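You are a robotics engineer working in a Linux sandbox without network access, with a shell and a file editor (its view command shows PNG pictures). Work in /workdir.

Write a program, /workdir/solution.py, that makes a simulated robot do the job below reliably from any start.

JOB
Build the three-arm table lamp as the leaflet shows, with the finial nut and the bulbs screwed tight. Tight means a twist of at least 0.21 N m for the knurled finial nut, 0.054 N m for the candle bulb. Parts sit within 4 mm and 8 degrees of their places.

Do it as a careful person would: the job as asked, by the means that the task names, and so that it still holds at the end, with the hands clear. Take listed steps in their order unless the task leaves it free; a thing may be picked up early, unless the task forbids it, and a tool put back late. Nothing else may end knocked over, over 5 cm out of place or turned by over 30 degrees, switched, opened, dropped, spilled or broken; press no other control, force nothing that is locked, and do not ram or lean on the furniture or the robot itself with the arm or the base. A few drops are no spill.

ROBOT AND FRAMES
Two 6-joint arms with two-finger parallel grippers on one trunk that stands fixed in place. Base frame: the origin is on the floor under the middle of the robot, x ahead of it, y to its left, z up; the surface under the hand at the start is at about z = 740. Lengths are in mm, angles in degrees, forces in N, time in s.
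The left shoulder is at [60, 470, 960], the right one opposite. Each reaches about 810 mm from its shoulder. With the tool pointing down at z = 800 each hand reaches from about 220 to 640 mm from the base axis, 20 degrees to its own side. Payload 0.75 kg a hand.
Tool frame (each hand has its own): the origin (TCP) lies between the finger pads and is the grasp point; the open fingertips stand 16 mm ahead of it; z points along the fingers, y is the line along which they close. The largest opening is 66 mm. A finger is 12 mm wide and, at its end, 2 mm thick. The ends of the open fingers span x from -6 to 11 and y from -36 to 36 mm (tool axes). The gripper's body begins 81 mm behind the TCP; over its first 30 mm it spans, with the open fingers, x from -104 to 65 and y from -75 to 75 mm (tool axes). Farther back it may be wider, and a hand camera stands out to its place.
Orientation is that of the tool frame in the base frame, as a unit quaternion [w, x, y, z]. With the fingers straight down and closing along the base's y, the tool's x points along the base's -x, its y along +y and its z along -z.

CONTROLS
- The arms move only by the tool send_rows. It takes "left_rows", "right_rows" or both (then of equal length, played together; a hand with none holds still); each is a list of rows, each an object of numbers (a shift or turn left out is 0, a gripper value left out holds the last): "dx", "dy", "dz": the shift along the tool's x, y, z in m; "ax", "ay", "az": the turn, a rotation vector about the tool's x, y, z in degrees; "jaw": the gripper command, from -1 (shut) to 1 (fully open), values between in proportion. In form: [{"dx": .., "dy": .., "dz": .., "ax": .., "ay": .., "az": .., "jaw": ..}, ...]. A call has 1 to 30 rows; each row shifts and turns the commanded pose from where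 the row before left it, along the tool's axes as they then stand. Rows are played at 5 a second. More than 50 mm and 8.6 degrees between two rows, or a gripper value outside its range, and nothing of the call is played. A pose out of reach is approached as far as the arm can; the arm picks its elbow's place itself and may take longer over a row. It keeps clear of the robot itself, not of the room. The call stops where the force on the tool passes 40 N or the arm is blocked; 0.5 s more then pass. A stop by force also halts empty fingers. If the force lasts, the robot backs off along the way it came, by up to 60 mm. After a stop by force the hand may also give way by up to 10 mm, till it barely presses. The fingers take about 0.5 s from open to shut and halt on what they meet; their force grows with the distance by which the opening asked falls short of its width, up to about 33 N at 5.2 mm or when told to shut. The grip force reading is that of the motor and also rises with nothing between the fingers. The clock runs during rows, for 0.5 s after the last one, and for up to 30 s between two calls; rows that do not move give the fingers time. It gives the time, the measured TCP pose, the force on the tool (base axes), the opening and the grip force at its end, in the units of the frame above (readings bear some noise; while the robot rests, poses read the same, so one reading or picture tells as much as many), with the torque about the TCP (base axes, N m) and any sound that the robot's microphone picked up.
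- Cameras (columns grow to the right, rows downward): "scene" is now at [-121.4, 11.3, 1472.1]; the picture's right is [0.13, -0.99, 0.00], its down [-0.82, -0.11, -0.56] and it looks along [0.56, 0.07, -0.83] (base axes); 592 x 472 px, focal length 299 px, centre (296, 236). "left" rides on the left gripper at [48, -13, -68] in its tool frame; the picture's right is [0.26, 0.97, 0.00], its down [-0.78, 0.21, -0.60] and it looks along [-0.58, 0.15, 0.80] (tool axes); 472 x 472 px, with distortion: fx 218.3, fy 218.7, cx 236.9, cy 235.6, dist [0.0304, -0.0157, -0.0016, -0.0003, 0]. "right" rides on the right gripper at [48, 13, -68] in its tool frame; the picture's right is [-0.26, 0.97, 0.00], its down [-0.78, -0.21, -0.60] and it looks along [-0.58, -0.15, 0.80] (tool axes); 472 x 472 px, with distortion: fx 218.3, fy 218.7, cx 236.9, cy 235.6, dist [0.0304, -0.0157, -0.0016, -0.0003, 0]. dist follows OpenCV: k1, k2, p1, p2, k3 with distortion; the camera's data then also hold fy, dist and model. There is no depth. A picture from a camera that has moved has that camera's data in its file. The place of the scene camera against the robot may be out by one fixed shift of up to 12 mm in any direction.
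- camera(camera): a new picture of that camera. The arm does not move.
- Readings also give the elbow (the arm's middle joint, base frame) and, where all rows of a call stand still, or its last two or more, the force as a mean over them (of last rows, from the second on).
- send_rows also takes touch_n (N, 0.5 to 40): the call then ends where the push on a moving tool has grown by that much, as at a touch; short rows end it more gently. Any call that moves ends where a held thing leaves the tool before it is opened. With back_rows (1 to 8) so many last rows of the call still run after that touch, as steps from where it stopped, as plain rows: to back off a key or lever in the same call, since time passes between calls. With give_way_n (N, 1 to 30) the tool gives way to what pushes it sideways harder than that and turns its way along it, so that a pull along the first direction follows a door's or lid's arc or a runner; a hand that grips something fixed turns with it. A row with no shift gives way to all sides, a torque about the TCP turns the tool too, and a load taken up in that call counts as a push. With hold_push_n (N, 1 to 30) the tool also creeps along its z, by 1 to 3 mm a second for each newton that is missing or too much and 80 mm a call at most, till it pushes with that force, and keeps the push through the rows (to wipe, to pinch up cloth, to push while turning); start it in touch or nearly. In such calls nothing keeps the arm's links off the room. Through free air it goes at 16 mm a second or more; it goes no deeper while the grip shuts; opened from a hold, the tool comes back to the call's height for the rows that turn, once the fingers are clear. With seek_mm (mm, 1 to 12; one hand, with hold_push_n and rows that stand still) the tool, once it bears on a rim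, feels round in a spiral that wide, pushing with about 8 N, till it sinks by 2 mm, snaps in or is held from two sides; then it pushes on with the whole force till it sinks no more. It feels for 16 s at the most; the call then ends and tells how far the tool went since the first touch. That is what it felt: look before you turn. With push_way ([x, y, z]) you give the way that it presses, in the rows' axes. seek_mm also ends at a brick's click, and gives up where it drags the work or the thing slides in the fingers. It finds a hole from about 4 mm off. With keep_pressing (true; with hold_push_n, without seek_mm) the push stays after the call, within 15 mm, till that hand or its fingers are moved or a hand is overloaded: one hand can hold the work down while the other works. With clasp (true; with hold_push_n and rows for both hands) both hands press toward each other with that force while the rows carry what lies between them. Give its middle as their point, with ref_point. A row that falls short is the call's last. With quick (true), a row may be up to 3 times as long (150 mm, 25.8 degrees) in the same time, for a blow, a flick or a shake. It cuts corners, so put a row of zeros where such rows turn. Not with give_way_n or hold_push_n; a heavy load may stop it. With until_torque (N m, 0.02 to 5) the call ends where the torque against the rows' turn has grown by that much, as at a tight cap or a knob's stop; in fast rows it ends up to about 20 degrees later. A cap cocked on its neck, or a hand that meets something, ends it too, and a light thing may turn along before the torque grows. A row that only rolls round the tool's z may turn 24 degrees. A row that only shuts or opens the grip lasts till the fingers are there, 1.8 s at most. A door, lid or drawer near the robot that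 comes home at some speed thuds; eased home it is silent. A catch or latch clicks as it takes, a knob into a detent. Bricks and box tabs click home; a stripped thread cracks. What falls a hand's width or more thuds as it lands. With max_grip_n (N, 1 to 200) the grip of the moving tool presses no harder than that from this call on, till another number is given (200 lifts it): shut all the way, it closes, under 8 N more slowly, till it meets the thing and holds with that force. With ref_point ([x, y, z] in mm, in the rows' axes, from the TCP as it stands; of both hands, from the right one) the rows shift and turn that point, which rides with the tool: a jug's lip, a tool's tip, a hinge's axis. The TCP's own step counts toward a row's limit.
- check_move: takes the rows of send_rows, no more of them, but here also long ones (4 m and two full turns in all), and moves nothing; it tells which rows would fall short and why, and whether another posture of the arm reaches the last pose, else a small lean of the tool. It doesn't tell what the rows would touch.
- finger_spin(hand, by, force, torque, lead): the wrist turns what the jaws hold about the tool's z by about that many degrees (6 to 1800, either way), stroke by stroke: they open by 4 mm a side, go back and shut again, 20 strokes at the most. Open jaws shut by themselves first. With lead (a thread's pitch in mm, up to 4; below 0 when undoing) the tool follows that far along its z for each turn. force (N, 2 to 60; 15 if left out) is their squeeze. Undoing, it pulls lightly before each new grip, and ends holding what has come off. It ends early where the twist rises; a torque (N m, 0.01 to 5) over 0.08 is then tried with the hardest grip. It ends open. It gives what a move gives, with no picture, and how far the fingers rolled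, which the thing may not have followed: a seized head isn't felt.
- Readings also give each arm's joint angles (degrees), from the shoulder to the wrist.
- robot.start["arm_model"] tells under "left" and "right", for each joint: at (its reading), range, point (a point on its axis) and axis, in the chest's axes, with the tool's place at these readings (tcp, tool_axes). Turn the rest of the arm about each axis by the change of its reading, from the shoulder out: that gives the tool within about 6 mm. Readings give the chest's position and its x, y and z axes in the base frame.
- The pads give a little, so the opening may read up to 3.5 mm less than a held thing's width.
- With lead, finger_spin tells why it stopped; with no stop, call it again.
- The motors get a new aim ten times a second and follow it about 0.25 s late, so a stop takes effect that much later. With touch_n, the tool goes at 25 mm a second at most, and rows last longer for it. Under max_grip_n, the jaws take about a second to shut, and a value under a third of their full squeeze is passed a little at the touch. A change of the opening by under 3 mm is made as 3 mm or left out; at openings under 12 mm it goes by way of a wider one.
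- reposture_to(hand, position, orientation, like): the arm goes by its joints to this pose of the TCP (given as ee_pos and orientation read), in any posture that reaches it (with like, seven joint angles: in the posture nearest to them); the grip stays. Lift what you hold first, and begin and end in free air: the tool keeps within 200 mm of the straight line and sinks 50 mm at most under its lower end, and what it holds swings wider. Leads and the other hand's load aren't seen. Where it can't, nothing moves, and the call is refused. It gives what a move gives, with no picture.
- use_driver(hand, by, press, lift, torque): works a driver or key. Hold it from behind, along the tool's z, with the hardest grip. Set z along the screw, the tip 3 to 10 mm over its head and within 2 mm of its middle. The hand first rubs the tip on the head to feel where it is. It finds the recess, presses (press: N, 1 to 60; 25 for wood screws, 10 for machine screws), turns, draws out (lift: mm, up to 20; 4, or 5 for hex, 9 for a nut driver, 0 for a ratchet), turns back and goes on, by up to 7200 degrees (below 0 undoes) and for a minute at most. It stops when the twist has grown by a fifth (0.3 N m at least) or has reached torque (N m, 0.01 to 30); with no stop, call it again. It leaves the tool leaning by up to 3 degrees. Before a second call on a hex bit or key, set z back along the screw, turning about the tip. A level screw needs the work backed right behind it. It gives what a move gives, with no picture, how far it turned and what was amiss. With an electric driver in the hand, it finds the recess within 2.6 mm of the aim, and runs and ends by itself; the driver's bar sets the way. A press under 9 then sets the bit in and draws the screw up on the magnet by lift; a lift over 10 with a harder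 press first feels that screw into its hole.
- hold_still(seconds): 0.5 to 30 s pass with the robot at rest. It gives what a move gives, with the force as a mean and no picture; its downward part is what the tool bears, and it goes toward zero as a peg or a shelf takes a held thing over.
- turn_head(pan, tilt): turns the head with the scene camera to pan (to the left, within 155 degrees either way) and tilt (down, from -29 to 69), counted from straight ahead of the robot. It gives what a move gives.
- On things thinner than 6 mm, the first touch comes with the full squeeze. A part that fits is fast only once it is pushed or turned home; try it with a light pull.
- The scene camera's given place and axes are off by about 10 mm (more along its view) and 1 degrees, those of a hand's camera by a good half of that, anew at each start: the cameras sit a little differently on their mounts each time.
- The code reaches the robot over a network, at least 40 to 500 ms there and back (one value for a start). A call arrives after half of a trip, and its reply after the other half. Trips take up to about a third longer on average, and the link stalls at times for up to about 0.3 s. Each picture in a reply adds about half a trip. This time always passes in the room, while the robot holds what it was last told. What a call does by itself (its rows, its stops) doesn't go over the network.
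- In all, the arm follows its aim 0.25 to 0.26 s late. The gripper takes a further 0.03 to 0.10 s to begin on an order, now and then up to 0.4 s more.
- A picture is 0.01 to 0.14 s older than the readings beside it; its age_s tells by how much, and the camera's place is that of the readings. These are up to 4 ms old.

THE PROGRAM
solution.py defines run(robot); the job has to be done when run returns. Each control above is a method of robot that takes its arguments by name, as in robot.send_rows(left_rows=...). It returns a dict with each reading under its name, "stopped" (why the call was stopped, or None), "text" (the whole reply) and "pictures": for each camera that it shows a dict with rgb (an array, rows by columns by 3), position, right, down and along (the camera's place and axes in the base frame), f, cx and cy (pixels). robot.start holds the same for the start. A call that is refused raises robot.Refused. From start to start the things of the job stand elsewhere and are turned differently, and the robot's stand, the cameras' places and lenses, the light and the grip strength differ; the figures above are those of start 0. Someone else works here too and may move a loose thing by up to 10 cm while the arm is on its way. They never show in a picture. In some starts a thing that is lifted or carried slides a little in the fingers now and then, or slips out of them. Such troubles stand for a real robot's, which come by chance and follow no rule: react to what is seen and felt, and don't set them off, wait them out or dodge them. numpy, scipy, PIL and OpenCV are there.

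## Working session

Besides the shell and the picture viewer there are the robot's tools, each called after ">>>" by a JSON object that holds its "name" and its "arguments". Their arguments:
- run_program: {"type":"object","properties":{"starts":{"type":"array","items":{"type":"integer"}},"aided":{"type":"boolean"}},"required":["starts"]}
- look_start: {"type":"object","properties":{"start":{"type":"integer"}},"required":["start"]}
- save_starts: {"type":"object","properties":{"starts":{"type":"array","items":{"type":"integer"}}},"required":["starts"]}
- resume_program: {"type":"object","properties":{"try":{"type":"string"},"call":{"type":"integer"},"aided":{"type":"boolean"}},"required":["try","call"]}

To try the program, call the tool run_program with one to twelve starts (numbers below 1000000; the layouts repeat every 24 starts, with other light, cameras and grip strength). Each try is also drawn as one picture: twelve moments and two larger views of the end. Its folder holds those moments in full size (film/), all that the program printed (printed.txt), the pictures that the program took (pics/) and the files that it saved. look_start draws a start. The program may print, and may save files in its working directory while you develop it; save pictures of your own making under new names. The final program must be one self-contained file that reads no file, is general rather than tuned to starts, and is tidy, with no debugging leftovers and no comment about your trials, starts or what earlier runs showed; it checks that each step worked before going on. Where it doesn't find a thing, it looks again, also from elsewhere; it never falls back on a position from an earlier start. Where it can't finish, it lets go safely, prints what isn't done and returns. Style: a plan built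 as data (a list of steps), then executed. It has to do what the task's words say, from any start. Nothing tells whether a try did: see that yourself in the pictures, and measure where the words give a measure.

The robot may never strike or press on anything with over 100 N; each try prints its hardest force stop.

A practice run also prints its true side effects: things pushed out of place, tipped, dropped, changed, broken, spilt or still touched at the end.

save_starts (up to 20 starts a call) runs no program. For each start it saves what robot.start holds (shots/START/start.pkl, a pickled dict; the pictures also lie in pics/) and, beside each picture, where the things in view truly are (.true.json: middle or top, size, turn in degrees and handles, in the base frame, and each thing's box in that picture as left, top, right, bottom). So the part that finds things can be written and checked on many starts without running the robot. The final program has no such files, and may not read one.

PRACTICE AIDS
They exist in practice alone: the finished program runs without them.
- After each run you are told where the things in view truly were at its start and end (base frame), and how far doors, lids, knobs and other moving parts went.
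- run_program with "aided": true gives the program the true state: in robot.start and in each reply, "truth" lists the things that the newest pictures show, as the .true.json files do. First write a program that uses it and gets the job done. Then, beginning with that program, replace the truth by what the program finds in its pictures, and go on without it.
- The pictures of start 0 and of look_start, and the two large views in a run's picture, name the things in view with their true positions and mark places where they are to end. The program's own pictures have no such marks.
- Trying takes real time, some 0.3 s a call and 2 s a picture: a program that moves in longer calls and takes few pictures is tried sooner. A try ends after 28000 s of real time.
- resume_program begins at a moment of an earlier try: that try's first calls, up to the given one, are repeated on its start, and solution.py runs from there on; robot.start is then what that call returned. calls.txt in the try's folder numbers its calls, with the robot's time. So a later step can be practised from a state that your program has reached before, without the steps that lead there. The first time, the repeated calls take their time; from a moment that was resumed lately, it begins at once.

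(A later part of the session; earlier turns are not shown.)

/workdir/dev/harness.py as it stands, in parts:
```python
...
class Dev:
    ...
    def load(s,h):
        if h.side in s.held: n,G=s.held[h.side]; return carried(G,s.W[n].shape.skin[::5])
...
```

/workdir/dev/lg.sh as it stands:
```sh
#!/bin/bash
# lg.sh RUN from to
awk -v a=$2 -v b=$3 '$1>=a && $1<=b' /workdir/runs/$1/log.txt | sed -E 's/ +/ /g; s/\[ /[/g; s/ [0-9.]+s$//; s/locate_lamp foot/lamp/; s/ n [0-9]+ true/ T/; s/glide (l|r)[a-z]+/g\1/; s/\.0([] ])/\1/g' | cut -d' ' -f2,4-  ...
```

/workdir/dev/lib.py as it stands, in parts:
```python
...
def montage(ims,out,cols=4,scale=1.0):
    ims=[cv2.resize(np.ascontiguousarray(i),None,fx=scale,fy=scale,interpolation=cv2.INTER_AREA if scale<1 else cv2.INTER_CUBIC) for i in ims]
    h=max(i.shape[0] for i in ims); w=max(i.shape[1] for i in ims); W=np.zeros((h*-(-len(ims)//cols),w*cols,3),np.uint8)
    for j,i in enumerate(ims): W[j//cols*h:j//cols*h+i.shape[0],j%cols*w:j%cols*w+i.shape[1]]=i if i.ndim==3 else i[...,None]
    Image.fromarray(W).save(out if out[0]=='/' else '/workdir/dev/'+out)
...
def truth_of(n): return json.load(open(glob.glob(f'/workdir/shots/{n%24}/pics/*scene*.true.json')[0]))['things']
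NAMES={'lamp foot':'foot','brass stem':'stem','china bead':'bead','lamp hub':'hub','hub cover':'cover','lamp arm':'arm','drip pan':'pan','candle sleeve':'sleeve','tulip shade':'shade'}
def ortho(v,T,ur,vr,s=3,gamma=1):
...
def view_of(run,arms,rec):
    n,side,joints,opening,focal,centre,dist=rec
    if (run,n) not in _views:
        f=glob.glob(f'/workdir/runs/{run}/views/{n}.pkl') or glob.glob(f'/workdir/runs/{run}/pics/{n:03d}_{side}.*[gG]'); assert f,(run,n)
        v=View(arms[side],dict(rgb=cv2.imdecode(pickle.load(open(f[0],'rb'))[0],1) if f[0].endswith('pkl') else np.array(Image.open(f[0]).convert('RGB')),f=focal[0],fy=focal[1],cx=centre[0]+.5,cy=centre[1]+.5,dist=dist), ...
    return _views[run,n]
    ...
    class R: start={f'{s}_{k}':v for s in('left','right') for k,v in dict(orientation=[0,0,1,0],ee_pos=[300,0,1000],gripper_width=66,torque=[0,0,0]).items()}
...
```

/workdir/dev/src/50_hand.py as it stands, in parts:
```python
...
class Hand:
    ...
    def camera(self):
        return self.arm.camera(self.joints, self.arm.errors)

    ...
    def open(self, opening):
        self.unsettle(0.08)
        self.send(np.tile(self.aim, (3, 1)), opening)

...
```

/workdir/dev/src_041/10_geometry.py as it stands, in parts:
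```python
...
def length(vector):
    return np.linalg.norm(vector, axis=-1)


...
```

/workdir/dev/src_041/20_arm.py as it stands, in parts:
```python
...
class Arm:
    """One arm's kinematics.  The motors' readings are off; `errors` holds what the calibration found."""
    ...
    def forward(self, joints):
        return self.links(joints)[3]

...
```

```bash
cd /workdir/dev; ./lg.sh 044_start0 128 195
```

```text
128 gr [521.6 -42 844.2] miss [-0.3 -0.8 4.3] 0.5 F [-7.5 -7.6 6.9] w 39.6
129 examine bead [0.2 -0 -0.4 0.1 -1.5 -0] sup 0.22 T [514 -49 836] tilt 0 relerr [-1.2 -2.4 1.2]
129 lamp [-0.1 -0.5 0.3 0 -0.1 0] sup 0.62 T [513 -50 829] tilt 0 err [8.8 7.9 0.3]
130 gr [521.8 -42.1 844.5] miss [-0 0.1 0] 0 F [-1.7 -2.2 4.4] w 39.6
132 gr [512 -65.7 887.7] miss [-0.2 1.4 1.6] 0.4 F [8.4 5.9 -2] w 55.7
133 lamp [0.4 0.4 0.3 -0.1 0 0] sup 0.57 T [513 -50 829] tilt 0 err [9 8.3 0.3]
133 confirm bead [-0.2 0.6 -0.2 0 0.5 0] sup 0.46 T [514 -49 836] tilt 0 relerr [-0.8 -0.5 -0.2]
133 STEP 3 draw_foot cpu 31
133 plan cover loose [381.7 -37.5 755.2] -> [365 60 749] left lean 15 camera up cost 11 [63 63]
134 swing right 1 [316.4 -475.2 1087.5] [-1 -23 109 1 94 -1] miss [-3.2 -3.6 0.4]
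135 swing left 1 [380.2 -14 825.5] [57 46 65 4 56 151] miss [2.7 0.2 -3.2]
136 locate cover [-0.1 0.8 0.3 -0 -0 -0] sup 0.53 T [373 -42 756] tilt 0 relerr [-0.4 -3 0.1]
137 gl [380.7 -22.5 795.8] miss [1.6 -0.1 -0.3] 0.8 F [-4.1 7.5 1] w 62.9
138 locate cover [0.1 0.1 0.7 -0 -0 -0] sup 0.50 T [373 -42 756] tilt 0 relerr [-0.3 -2.9 0.5]
139 gl [381.6 -29.7 779.9] miss [1.6 -2.1 2.7] 0.5 F [-1.9 3.2 2.5] w 62.9
140 locate cover [-0.1 -0.2 1 -0 -0.1 0] sup 0.49 T [373 -42 756] tilt 0 relerr [-0.4 -3.1 0.8]
141 gl [380.9 -29.8 768.2] miss [0.5 0.6 0.3] 0.2 F [-4.2 7.7 1.8] w 62.9
142 shut left F [-4.4 7.9 2.8] w 45.3 33.0
143 gl [377.1 -28.7 806.8] miss [-3.7 1.2 -6] 0.7 F [3.5 -4.7 -3.9] w 45.3
144 examine cover [0.2 -0.5 -0.4 0.3 0.9 0.1] sup 0.52 T [370 -41 796] tilt 1 relerr [-0.3 -2.4 0.9]
144 examine cover [0.1 -0.4 -0.2 0.1 0.7 0] sup 0.53 T [370 -41 796] tilt 1 relerr [-0.3 -2.4 0.7]
144 plan cover held [378.6 -35.2 797] -> [365 60 749] left lean 14 camera up cost 5 [0 63]
146 swing left 1 [359.8 63 797.3] [59 36 90 -15 43 -135] miss [1.1 0.6 -1.2]
147 examine cover [0.1 -0 -0.2 -0 0.2 -0] sup 0.49 T [360 55 786] tilt 1 relerr [-2.4 -2.6 0.5]
148 gl [358.3 64.2 779.2] miss [-0.3 1.8 2.7] 0.2 F [-0.6 1.4 0.6] w 45.3
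149 gl [359.9 61.2 767.7] miss [1.2 -1.2 4.2] 0.4 F [-4 6 8.5] w 45.3
150 examine cover [0.1 0 -0.4 -0.1 0.3 -0] sup 0.43 T [360 54 756] tilt 0 relerr [-2.7 -3.7 0.9]
151 gl [360.3 60.2 767.5] miss [0.4 -0.8 0.2] 0.2 F [-2.5 5.2 2.1] w 45.3
153 gl [349.4 63.9 815.6] miss [1.1 -0.7 -0.1] 0.5 F [3 -5.2 -3.6] w 63.4
154 locate cover [0.3 -0.9 0.3 -0 0 0] sup 0.56 T [360 53 756] tilt 0 relerr [-2.4 -3.6 0]
156 swing left 1 [298 469 1080.1] [0 -23 109 1 94 -1] miss [-3 -3.8 -0.6]
158 swing right 1 [493.9 -42.3 934.8] [45 48 40 -4 83 -152] miss [-6.4 6.7 -4.4]
159 lamp [-0.2 -0.5 0.1 -0.3 -0 -0] sup 0.84 T [513 -50 829] tilt 0 err [8.8 7.6 0.1]
160 gr [507.8 -45.9 901.3] miss [-0.8 0.7 -3.8] 0.4 F [-9.3 -8.5 -1.6] w 23.5
161 lamp [-0 0.1 0.1 -0.3 -0 -0] sup 0.82 T [513 -50 829] tilt 0 err [8.8 7.6 0.1]
162 gr [515 -42.1 889] miss [1.4 2.7 3.3] 0.5 F [-0.7 -1.2 1.2] w 23.5
163 lamp [-0 -0.3 -0 -0.2 -0 -0] sup 0.76 T [513 -50 829] tilt 0 err [8.8 7.4 -0]
164 gr [517.1 -44.4 876.8] miss [1.2 -0.1 0.8] 0.2 F [0.9 1.1 2.8] w 23.5
165 shut right F [0.9 0.4 4.9] w 7.7 32.9
167 gr [386.2 -116.9 878.9] miss [0 -0 0.2] 0.2 F [3.4 3.1 -5.3] w 7.7
169 gr [374.5 -120.7 929.3] miss [1 0.5 1.7] 0.3 F [0.9 1.9 -3.6] w 23.8
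170 lamp [-2.4 0.3 0.1 -0 0 -0] sup 0.02 T [509 -80 829] tilt 0 err [-125.6 -36.1 0.1]
170 STEP 4 make_room cpu 35
170 plan nut loose [599.3 110.4 765.6] -> [455 -30 749] left lean 38 camera down cost 12 [44 44]
172 swing right 1 [316.8 -472.8 1084.8] [-1 -22 109 1 94 -1] miss [-2.8 -1.2 -2.4]
173 swing left 1 [574 147.1 815.3] [28 45 78 37 33 -64] miss [-2.9 -2.4 -5.1]
174 locate nut [-0 -0.1 0.3 0 -0 0] sup 0.51 n 102
175 gl [587.5 130.8 792.3] miss [-0.1 0.1 -0.3] 0.4 F [-6 3.6 2.2] w 44.2
176 locate nut [-0.3 0.1 0.5 0.1 -0 0] sup 0.48 n 206
177 gl [595.3 119 775.1] miss [2 -1.2 -1.9] 0.2 F [-7 3.4 3.3] w 44.2
178 locate nut [-0.4 0.5 1 0 0 -0] sup 0.46 n 307
179 gl [595.6 114.8 769] miss [-0.4 -0.6 -0.6] 0.3 F [-7.3 4.3 3] w 44.2
180 shut left F [-2.5 1.7 2.1] w 26.6 33.3
181 gl [595.3 115 810.2] miss [-0.7 0.6 -4] 0.6 F [2.7 -1 -4.7] w 26.6
182 examine nut [-0.3 -0.5 -0.2 -0.2 0.5 0.1] sup 0.37 n 80
182 examine nut [-0.3 -0.5 -0.1 -0.1 0.6 0.1] sup 0.37 n 79
182 plan nut held [597.6 110.9 807.3] -> [455 -30 749] left lean 38 camera down cost 8 [0 44]
183 swing left 3 [450.5 -27.1 800.4] [59 49 72 -38 28 53] miss [-0.4 0.6 0.6]
184 examine nut [0.1 0 -0 0.2 0.6 -0.2] sup 0.34 n 80
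185 gl [452.1 -31.2 787.3] miss [1.1 -3.6 9.6] 0.9 F [-5.3 9 10.5] w 26.6
186 gl [451.7 -31.9 773.9] miss [0.8 -4.2 9.2] 1.1 F [-8.9 10.9 15.7] w 26.6
187 examine nut [-1.6 -0.3 -0.5 -0.2 1.4 0.1] sup 0.11 n 79
188 gl [451.6 -32.6 774] miss [-0 -0.4 0] 0.2 F [-6.3 5.9 9.1] w 26.6
190 gl [426.9 -14.9 807.3] miss [1.7 1.1 -3.5] 0.6 F [3.6 -6.3 -4.5] w 43.6
191 locate nut [9.4 -5.1 0.1 -0 -0 0] sup 0.15 n 104
191 TROUBLE the nut isn't where it was
191 SEARCH nut [455.9 -34.8 765.2]
192 swing left 1 [297.3 472.7 1077.5] [0 -23 110 0 93 -1] miss [-3.7 -0.1 -3.2]
193 swing right 1 [440.9 -47.6 955.1] [43 25 81 14 50 161] miss [-4.5 5.4 -1.2]
195 swing right 1 [372.2 -34.8 941] [52 38 55 4 91 56] miss [1.8 0 2]
```

```bash
cd /workdir/dev; sed -n 160,172p /workdir/runs/044_start0/calls.txt | cut -c1-250; cat > v.py <<'E'
import sys
from lib import *
run=sys.argv[1]; ims=[]
for n in sys.argv[2:]:
    d=pickle.load(open(f'/workdir/runs/{run}/views/{n}.pkl','rb')); im=cv2.imdecode(d[0],1); im=np.clip((im/255)**.8*255,0,255).astype(np.uint8)
    cv2.putText(im,n,(4,16),0,.6,(255,255,0),1); ims.append(im)
    print(n,[(t['name'],t['centre'],t['tilt']) for t in d[2] if t['name'] in ('lamp foot',)])
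montage(ims,'a.png',cols=min(len(ims),3),scale=1)
E
python3 v.py 044_start0 159 163 170 174 187 191; ls /workdir/runs/044_start0 /workdir/runs/044_start0/film
```

```text
160 403.6 s send_rows
161 404.2 s camera
162 407.0 s send_rows
163 407.5 s camera
164 410.2 s send_rows
165 412.0 s send_rows
166 418.9 s send_rows
167 421.2 s send_rows
168 423.1 s send_rows
169 426.0 s send_rows
170 426.5 s camera
171 440.5 s send_rows
172 442.2 s send_rows
159 [('lamp foot', [513.0, -50.0, 829.0], 0)]
163 [('lamp foot', [513.0, -50.0, 829.0], 0)]
170 [('lamp foot', [509.0, -80.0, 829.0], 0)]
174 [('lamp foot', [509.0, -80.0, 829.0], 0)]
187 [('lamp foot', [509.0, -81.0, 829.0], 0)]
191 [('lamp foot', [510.0, -81.0, 829.0], 0)]
/workdir/runs/044_start0:
calls.txt
crops_1.jpg
crops_2.jpg
crops_3.jpg
crops_4.jpg
film
film.png
fits_0.pkl
fits_1.pkl
fits_2.pkl
fits_3.pkl
fits_4.pkl
log.txt
moves.pkl
pics
printed.txt
solution.py
state_1.pkl
state_2.pkl
state_3.pkl
state_4.pkl
state_98.pkl
views

/workdir/runs/044_start0/film:
00_0s.png
01_28s.png
02_54s.png
03_95s.png
04_149s.png
05_188s.png
06_240s.png
07_299s.png
08_381s.png
09_534s.png
10_666s.png
11_815s.png
```

View /workdir/dev/a.png

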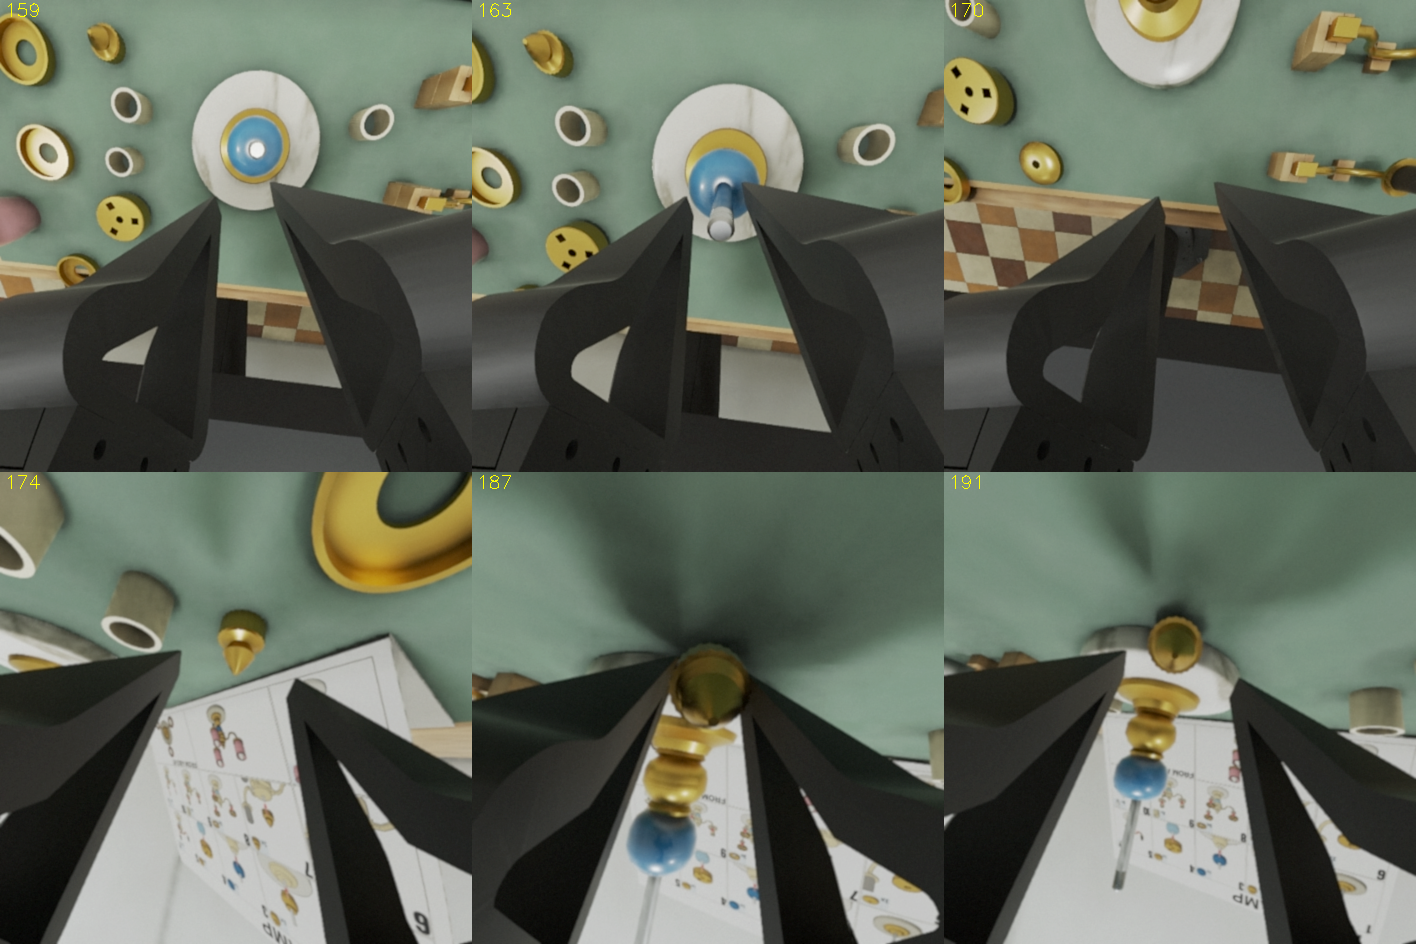

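```bash
cd /workdir; ls runs/044_start0/pics | head -5;  ls runs/044_start0/pics | wc -l; cat > solution.py <<'E'
import pickle
from PIL import Image
def run(robot):
    print({k:v for k,v in robot.start.items() if k not in('pictures','arm_model','truth','text')})
    print(robot.start['text'][:1500])
    for c in ('right','scene'):
        r=robot.camera(camera=c); Image.fromarray(r['pictures'][c]['rgb']).save(f'x_{c}.png')
    print(r.get('truth'))
E
```

```text
000_left.json
000_left.png
000_right.json
000_right.png
000_scene.json
276
```

>>> {"name": "resume_program", "arguments": {"try": "044_start0", "call": 166, "aided": true}}

```text
start 0: the program ran to its end; ended at 421 s after 2 calls; force stops 0; side effects: lamp foot is still touched; picture: runs/046_start0/film.png
truly, at the start (base frame, mm): lamp foot middle [513.0, -50.0, 829.0], turned -90.0 degrees; brass stem middle [365.0, -169.0, 767.0], turned 66.0 degrees; china bead middle [400.0, 21.0, 764.0], turned -114.0 degrees; lamp hub middle [423.0, 100.0, 762.0], turned -90.0 degrees; hub cover middle [373.0, -42.0, 756.0], turned -90.0 degrees; lamp arm middle [383.0, -262.0, 800.0], turned -90.0 degrees; drip pan middle [329.0, 180.0, 755.0], turned 77.0 degrees; candle sleeve middle [541.0, 77.0, 763.0], turned 12.0 degrees; tulip shade middle [408.0, 246.0, 783.0], turned 79.0 degrees; lamp arm middle [478.0, -262.0, 800.0], turned -90.0 degrees; drip pan middle [488.0, 188.0, 755.0], turned -90.0 degrees; candle sleeve middle [488.0, 91.0, 763.0], turned 56.0 degrees; tulip shade middle [380.0, 382.0, 774.0], turned -44.0 degrees; lamp arm middle [573.0, -262.0, 800.0], turned -90.0 degrees; drip pan middle [583.0, 188.0, 755.0], turned -90.0 degrees; candle sleeve middle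 [543.0, -159.0, 763.0], turned -45.0 degrees
truly, at the end (base frame, mm): lamp foot middle [411.0, -110.0, 848.0], turned -90.0 degrees; brass stem middle [431.0, -103.0, 832.0], turned 153.0 degrees; china bead middle [405.0, -112.0, 851.0], turned -137.0 degrees; lamp hub middle [423.0, 100.0, 762.0], turned -90.0 degrees; hub cover middle [360.0, 53.0, 756.0], turned -30.0 degrees; lamp arm middle [383.0, -262.0, 800.0], turned -90.0 degrees; drip pan middle [329.0, 180.0, 755.0], turned 77.0 degrees; candle sleeve middle [541.0, 77.0, 763.0], turned 12.0 degrees; tulip shade middle [408.0, 246.0, 783.0], turned 79.0 degrees; lamp arm middle [478.0, -262.0, 800.0], turned -90.0 degrees; drip pan middle [488.0, 188.0, 755.0], turned -90.0 degrees; candle sleeve middle [488.0, 91.0, 763.0], turned 56.0 degrees; tulip shade middle [380.0, 382.0, 774.0], turned -44.0 degrees; drip pan middle [583.0, 188.0, 755.0], turned -90.0 degrees; tulip shade middle [551.0, 294.0, 783.0], turned 59.0 degrees; knurled finial nut middle [593.0, 100.0, 765.0], turned -90.0 degrees
143.2]
right_elbow: [172.1, -346.1, 1216.2]
right joints allow a turn about the tool's z of: [310.0, -30.0]
chest position: [-0.0, -0.1, 959.9]
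chest axes: [[1.0, 0.0, -0.0001], [0.0, 1.0, -0.0001], [0.0001, 0.0001, 1.0]]
head pan, tilt: [7.5, 55.9]
[{'name': 'lamp foot', 'centre': [411.0, -110.0, 848.0], 'size': [132.0, 132.0, 160.0], 'yaw': -90.0, 'tilt': 55, 'foot_top_z': [727.0, 968.0]}, {'name': 'brass stem', 'centre': [431.0, -103.0, 832.0], 'size': [41.0, 41.0, 36.0], 'yaw': 153.0, 'tilt': 55, 'foot_top_z': [799.0, 866.0]}, {'name': 'china bead', 'centre': [405.0, -112.0, 851.0], 'size': [41.0, 41.0, 30.0], 'yaw': -137.0, 'tilt': 55, 'foot_top_z': [822.0, 880.0]}, {'name': 'lamp hub', 'centre': [423.0, 100.0, 762.0], 'size': [56.0, 56.0, 26.0], 'yaw': -90.0, 'tilt': 0, 'foot_top_z': [749.0, 775.0]}, {'name': 'hub cover', 'centre': [360.0, 53.0, 756.0], 'size': [47.0, 47.0, 14.0], 'yaw': -30.0, 'tilt': 0, 'foot_top_z': [749.0, 763.0]}, {'name': 'lamp arm', 'centre': [383.0, -262.0, 800.0], 'size': [103.0, 31.0, 79.0], 'yaw': -90.0, 'tilt': 2, 'foot_top_z': [759.0, 841.0]}, {'name': 'drip pan', 'centre': [329.0, 180.0, 755.0], 'size': [58.0, 58.0, 12.0], 'yaw': 77.0, 'tilt': 0, 'foot_top_z': [749.0, 761.0]}, {'name': 'candle sleeve', 'centre': [541.0, 77.0, 763.0], 'size': [29.0, 29.0, 28.0], 'yaw': 12.0, 'tilt': 0, 'foot_top_z': [749.0, 777.0]}, {'name': 'tulip shade', 'centre': [408.0, 246.0, 783.0], 'size': [57.0, 54.0, 68.0], 'yaw': 79.0, 'tilt': 0, 'foot_top_z': [749.0, 817.0]}, {'name': 'lamp arm', 'centre': [478.0, -262.0, 800.0], 'size': [103.0, 31.0, 79.0], 'yaw': -90.0, 'tilt': 2, 'foot_top_z': [759.0, 841.0]}, {'name': 'drip pan', 'centre': [488.0, 188.0, 755.0], 'size': [58.0, 58.0, 12.0], 'yaw': -90.0, 'tilt': 0, 'foot_top_z': [749.0, 761.0]}, {'name': 'candle sleeve', 'centre': [488.0, 91.0, 763.0], 'size': [29.0, 29.0, 28.0], 'yaw': 56.0, 'tilt': 0, 'foot_top_z': [749.0, 777.0]}, {'name': 'tulip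 shade', 'centre': [380.0, 382.0, 774.0], 'size': [57.0, 54.0, 68.0], 'yaw': -44.0, 'tilt': 0, 'foot_top_z': [740.0, 808.0]}, {'name': 'drip pan', 'centre': [583.0, 188.0, 755.0], 'size': [58.0, 58.0, 12.0], 'yaw': -90.0, 'tilt': 0, 'foot_top_z': [749.0, 761.0]}, {'name': 'tulip shade', 'centre': [551.0, 294.0, 783.0], 'size': [57.0, 54.0, 68.0], 'yaw': 59.0, 'tilt': 0, 'foot_top_z': [749.0, 817.0]}, {'name': 'knurled finial nut', 'centre': [593.0, 100.0, 765.0], 'size': [28.0, 28.0, 33.0], 'yaw': -90.0, 'tilt': 0, 'foot_top_z': [749.0, 782.0]}]
```

```bash
cd /workdir/dev; export OPENBLAS_NUM_THREADS=1; cat > t6.py <<'E'
from lib import *
a=Arm('right'); al=Arm('left'); R=[]
for run in ['044_start0','044_start3','044_start5','044_start6','045_start5']:
    for m in pickle.load(open(f'/workdir/runs/{run}/moves.pkl','rb')):
        if not m['free']: continue
        arm=a if m['side']=='right' else al
        p0,p1,t=[arm.forward(q)[:3,3] for q in (m['m0']+m['trim'],m['m1']+m['trim'],m['target'])]
        R.append((length(t-p0),length(p1-t),m['speed'],run,m['n'],m['load']))
for lo,hi in ((0,15),(15,40),(40,80),(80,200),(200,2000)):
    v=sorted([r for r in R if lo<=r[0]<hi],key=lambda r:-r[1]); print(lo,hi,len(v),np.percentile([r[1] for r in v],[50,90,99]),[(round(r[1],1),r[3][-1],r[4],r[5]) for r in v[:5]])
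E
python3 t6.py; grep -h confirm /workdir/runs/04[1-4]*/log.txt | sed -E 's/ +/ /g' | cut -c1-140; grep -n -B12 -A6 "left the tool" /workdir/runs/044_start3/log.txt | sed -E 's/ +/ /g' | cut -c1-190
```

```text
0 15 190 [1.37 2.73 3.8 ] [(np.float64(4.1), '5', 175, 'bead'), (np.float64(3.9), '5', 203, 'bead'), (np.float64(3.8), '3', 373, 'arm'), (np.float64(3.7), '5', 136, 'bead'), (np.float64(3.5), '5', 109, 'bead')]
15 40 152 [1.49 3.18 8.43] [(np.float64(10.4), '0', 185, 'nut'), (np.float64(9.1), '0', 90, 'bead'), (np.float64(7.8), '6', 91, 'bead'), (np.float64(4.8), '0', 41, None), (np.float64(4.7), '3', 262, None)]
40 80 83 [2.13 4.79 8.95] [(np.float64(9.5), '6', 58, 'stem'), (np.float64(8.8), '3', 166, 'cover'), (np.float64(8.2), '6', 86, 'bead'), (np.float64(7.1), '0', 143, 'cover'), (np.float64(7.0), '6', 90, 'bead')]
80 200 107 [2.31 4.38 8.34] [(np.float64(12.0), '0', 87, 'bead'), (np.float64(8.5), '0', 289, None), (np.float64(6.2), '0', 37, None), (np.float64(6.0), '0', 204, None), (np.float64(5.3), '3', 50, None)]
200 2000 112 [ 3.98  7.46 10.86] [(np.float64(12.2), '3', 283, None), (np.float64(10.9), '3', 332, None), (np.float64(10.8), '6', 208, None), (np.float64(10.8), '6', 228, None), (np.float64(10.0), '0', 158, None)]
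 76 210 confirm stem [ 0.7 -0.5 -0.1 -0.3 0.1 -0.0] sup 0.29 n 152 true [513.0 -50.0 803.0] tilt 0 relerr [ 0.0 0.7 -0.1] 0.0s
 133 324 confirm bead [-0.2 0.6 -0.2 0.0 0.5 0.0] sup 0.46 n 68 true [514.0 -49.0 836.0] tilt 0 relerr [-0.8 -0.5 -0.2] 0.0s
 107 252 confirm stem [ 0.8 0.2 0.2 -0.2 0.3 0.0] sup 0.35 n 110 true [535.0 -44.0 803.0] tilt 0 relerr [-0.3 -0.5 0.2] 0.0s
 155 333 confirm bead [-0.5 0.0 0.4 -0.4 -0.5 -0.0] sup 0.52 n 71 true [535.0 -44.0 836.0] tilt 0 relerr [-0.5 0.2 0.4] 0.0s
 329 716 confirm hub [-0.3 0.0 -0.8 0.0 -0.1 0.0] sup 0.87 n 116 true [401.0 -65.0 864.0] tilt 0 relerr [-0.0 0.2 -0.8] 0.0s
 356 770 confirm arm [ 0.3 -0.0 -0.6 -0.2 0.3 0.2] sup 0.60 n 99 true [ 456.0 -102.0 880.0] tilt 5 relerr [-1.0 0.5 2.3] 0.0s
 382 820 confirm arm [ 0.1 0.2 -0.4 0.0 0.0 -0.1] sup 0.52 n 100 true [407.0 0.0 881.0] tilt 4 relerr [-0.3 -0.8 5.3] 0.0s
 408 874 confirm arm [ 0.2 -0.1 1.2 0.7 1.7 0.2] sup 0.45 n 233 true [343.0 -92.0 882.0] tilt 2 relerr [-0.3 -0.3 2.5] 0.0s
 76 172 confirm stem [ 0.9 0.6 -0.3 -0.2 0.3 -0.0] sup 0.34 n 157 true [514.0 -49.0 803.0] tilt 0 relerr [ 0.8 0.5 -0.3] 0.0s
 76 192 confirm stem [ 0.7 0.3 -0.2 0.1 0.1 -0.0] sup 0.35 n 156 true [511.0 -59.0 803.0] tilt 0 relerr [-0.4 -0.7 -0.2] 0.0s
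 104 252 confirm bead [-0.4 0.7 0.0 0.8 0.2 0.0] sup 0.45 n 64 true [511.0 -60.0 836.0] tilt 0 relerr [-1.5 0.3 0.0] 0.0s
 254 580 confirm hub [ 0.4 0.4 -0.1 0.9 -0.3 -0.1] sup 0.65 n 156 true [ 385.0 -133.0 864.0] tilt 0 relerr [ 1.1 -0.4 -0.1] 0.0s
 280 631 confirm arm [ 0.3 0.2 -0.3 -0.2 0.2 -0.1] sup 0.51 n 142 true [ 339.0 -179.0 880.0] tilt 5 relerr [0.6 0.1 3.0] 0.0s
 305 680 confirm arm [ 0.7 0.1 0.8 -0.1 2.2 -0.1] sup 0.59 n 238 true [ 448.0 -151.0 881.0] tilt 4 relerr [1.5 0.1 1.9] 0.0s
 331 734 confirm arm [ 0.5 -0.1 -1.0 -0.0 2.3 0.0] sup 0.60 n 245 true [367.0 -70.0 882.0] tilt 2 relerr [ 1.3 -1.1 2.4] 0.0s
26- 48 100 found foot:0.78 bead:0.76 arm:0.53 arm:0.52 arm:0.51 sleeve:0.83 pan:0.83 pan:0.83 sleeve:0.82 cover:0.82 sleeve:0.78 pan:0.75 bulb:0.75 bulb:0.72 hub:0.68 nut:0.68 bulb:0.68 stem
27- 48 100 STEP 1 mount stem cpu 27
28- 48 100 plan stem loose [ 406.1 -160.4 766.7] -> [537.0 -40.9 784.9] right lean 45 camera down cost 5 [56.0 56.0]
29- 49 133 swing left 1 [ 301.0 472.8 1082.2] [ 0 -23 108 1 94 -1] miss [-1.3 -1.4 1.2]
30- 50 138 swing right 1 [ 380.4 -116.5 822.9] [ 63 49 71 -40 87 130] miss [1.0 4.1 3.4]
31- 51 138 locate stem [ 0.5 -0.5 -0.0 -0.0 -0.1 0.0] sup 0.48 n 163 true [ 403.0 -163.0 767.0] tilt 0 relerr [ 0.4 -2.0 0.2] 0.0s
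32- 52 141 glide right [ 393.1 -139.8 795.7] miss [-0.6 1.7 0.6] 0.2 F [-0.1 0.9 2.6] w 56.0
33- 53 141 locate stem [-0.1 0.0 0.3 0.0 -0.1 0.0] sup 0.45 n 324 true [ 403.0 -163.0 767.0] tilt 0 relerr [ 0.3 -2.0 0.4] 0.0s
34- 54 144 glide right [ 401.3 -152.3 781.4] miss [-0.2 0.9 0.2] 0.4 F [0.5 1.8 2.5] w 56.0
35- 55 144 locate stem [-0.1 0.1 0.4 0.0 -0.1 0.0] sup 0.42 n 479 true [ 403.0 -163.0 767.0] tilt 0 relerr [ 0.2 -1.9 0.5] 0.0s
36- 56 146 glide right [ 404.7 -158.7 774.7] miss [-0.5 0.3 0.5] 0.3 F [0.0 1.7 2.6] w 56.0
37- 57 148 shut right F [-0.8 -2.2 5.4] w 40.0 33.3
38: 58 151 STOPPED stopped in row 13 (right hand): the held thing left the tool; the commanded pose is now the measured one
39: 58 151 TROUBLE the right hand was stopped: stopped in row 13 (right hand): the held thing left the tool; the commanded pose is now the measured one
40- 58 151 SEARCH stem [ 405.3 -162.2 809.2]
41- 60 159 swing right 1 [ 393.9 -146.3 953.6] [ 56 31 71 -29 93 -62] miss [-1.0 -2.2 -2.7]
42- 62 163 swing right 1 [ 478.2 -205.3 936.5] [ 32 30 71 -1 81 -118] miss [-1.2 -0.3 -2.5]
43- 64 167 swing right 1 [ 407.0 -247.2 941.4] [ 33 13 96 -1 71 -58] miss [1.7 0.5 2.4]
44- 66 171 swing right 1 [ 331.1 -206.0 938.6] [ 44 8 104 -1 69 15] miss [-0.2 -1.0 -0.4]
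45- 68 175 swing right 1 [ 330.7 -120.2 939.3] [52 19 88 -1 74 82] miss [-0.6 -0.7 0.3]
--
262- 257 549 glide left [365.8 83.1 809.3] miss [-0.3 -1.3 0.3] 0.2 F [ 3.9 -3.5 -5.0] w 44.5
263- 258 549 locate nut [ 0.2 -1.0 0.2 0.0 0.0 0.0] sup 0.55 n 103 0.0s
264- 258 549 plan nut loose [366.3 48.8 765.5] -> [ 545.0 -320.0 749.0] right lean 15 camera down cost 8 [44.0 44.0]
265- 259 555 swing left 1 [ 297.4 473.0 1078.9] [ 0 -23 109 1 93 0] miss [-4.9 -1.2 -2.0]
266- 260 561 swing right 3 [351.2 39.3 826.1] [61 45 66 -2 55 1] miss [-6.6 5.3 -5.3]
267- 261 561 locate nut [ 0.5 -0.2 0.3 -0.0 0.0 0.0] sup 0.60 n 100 0.0s
268- 262 564 glide right [365.0 45.0 800.2] miss [2.3 3.3 2.5] 0.7 F [-0.3 -0.6 2.3] w 45.4
269- 263 564 locate nut [-0.3 0.3 0.4 -0.1 -0.0 -0.0] sup 0.57 n 198 0.0s
270- 264 567 glide right [365.2 45.9 777.6] miss [ 0.1 -0.6 -0.9] 0.2 F [-2.9 -4.7 1.6] w 45.4
271- 265 567 locate nut [ 0.1 -0.1 0.3 -0.1 -0.0 -0.0] sup 0.57 n 291 0.0s
272- 266 569 glide right [366.3 47.2 767.0] miss [-0.1 -1.4 -1.9] 0.5 F [-5.1 -7.4 2.2] w 45.4
273- 267 571 shut right F [-5.6 -8.0 1.4] w 26.9 33.1
274: 268 574 STOPPED stopped in row 14 (right hand): the held thing left the tool; the commanded pose is now the measured one
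275: 268 574 TROUBLE the right hand was stopped: stopped in row 14 (right hand): the held thing left the tool; the commanded pose is now the measured one
276- 268 574 SEARCH nut [365.3 48.2 808.2]
277- 269 580 swing right 3 [ 302.1 -466.2 1083.0] [ -2 -23 109 2 94 -1] miss [-4.8 -0.9 0.2]
278- 270 585 swing left 1 [364.7 66.4 949.5] [ 45 18 91 27 52 120] miss [-0.6 -2.8 -6.8]
279- 272 591 swing left 1 [292.4 91.2 938.7] [59 20 87 0 74 28] miss [ 1.2 0.2 -0.3]
280- 274 595 swing left 1 [364.1 132.5 939.7] [ 48 21 84 1 75 -43] miss [-1.2 -1.2 0.7]
281- 276 599 swing left 1 [439.4 90.6 938.6] [ 45 40 53 1 87 -106] miss [ 0.0 -0.4 -0.4]
```

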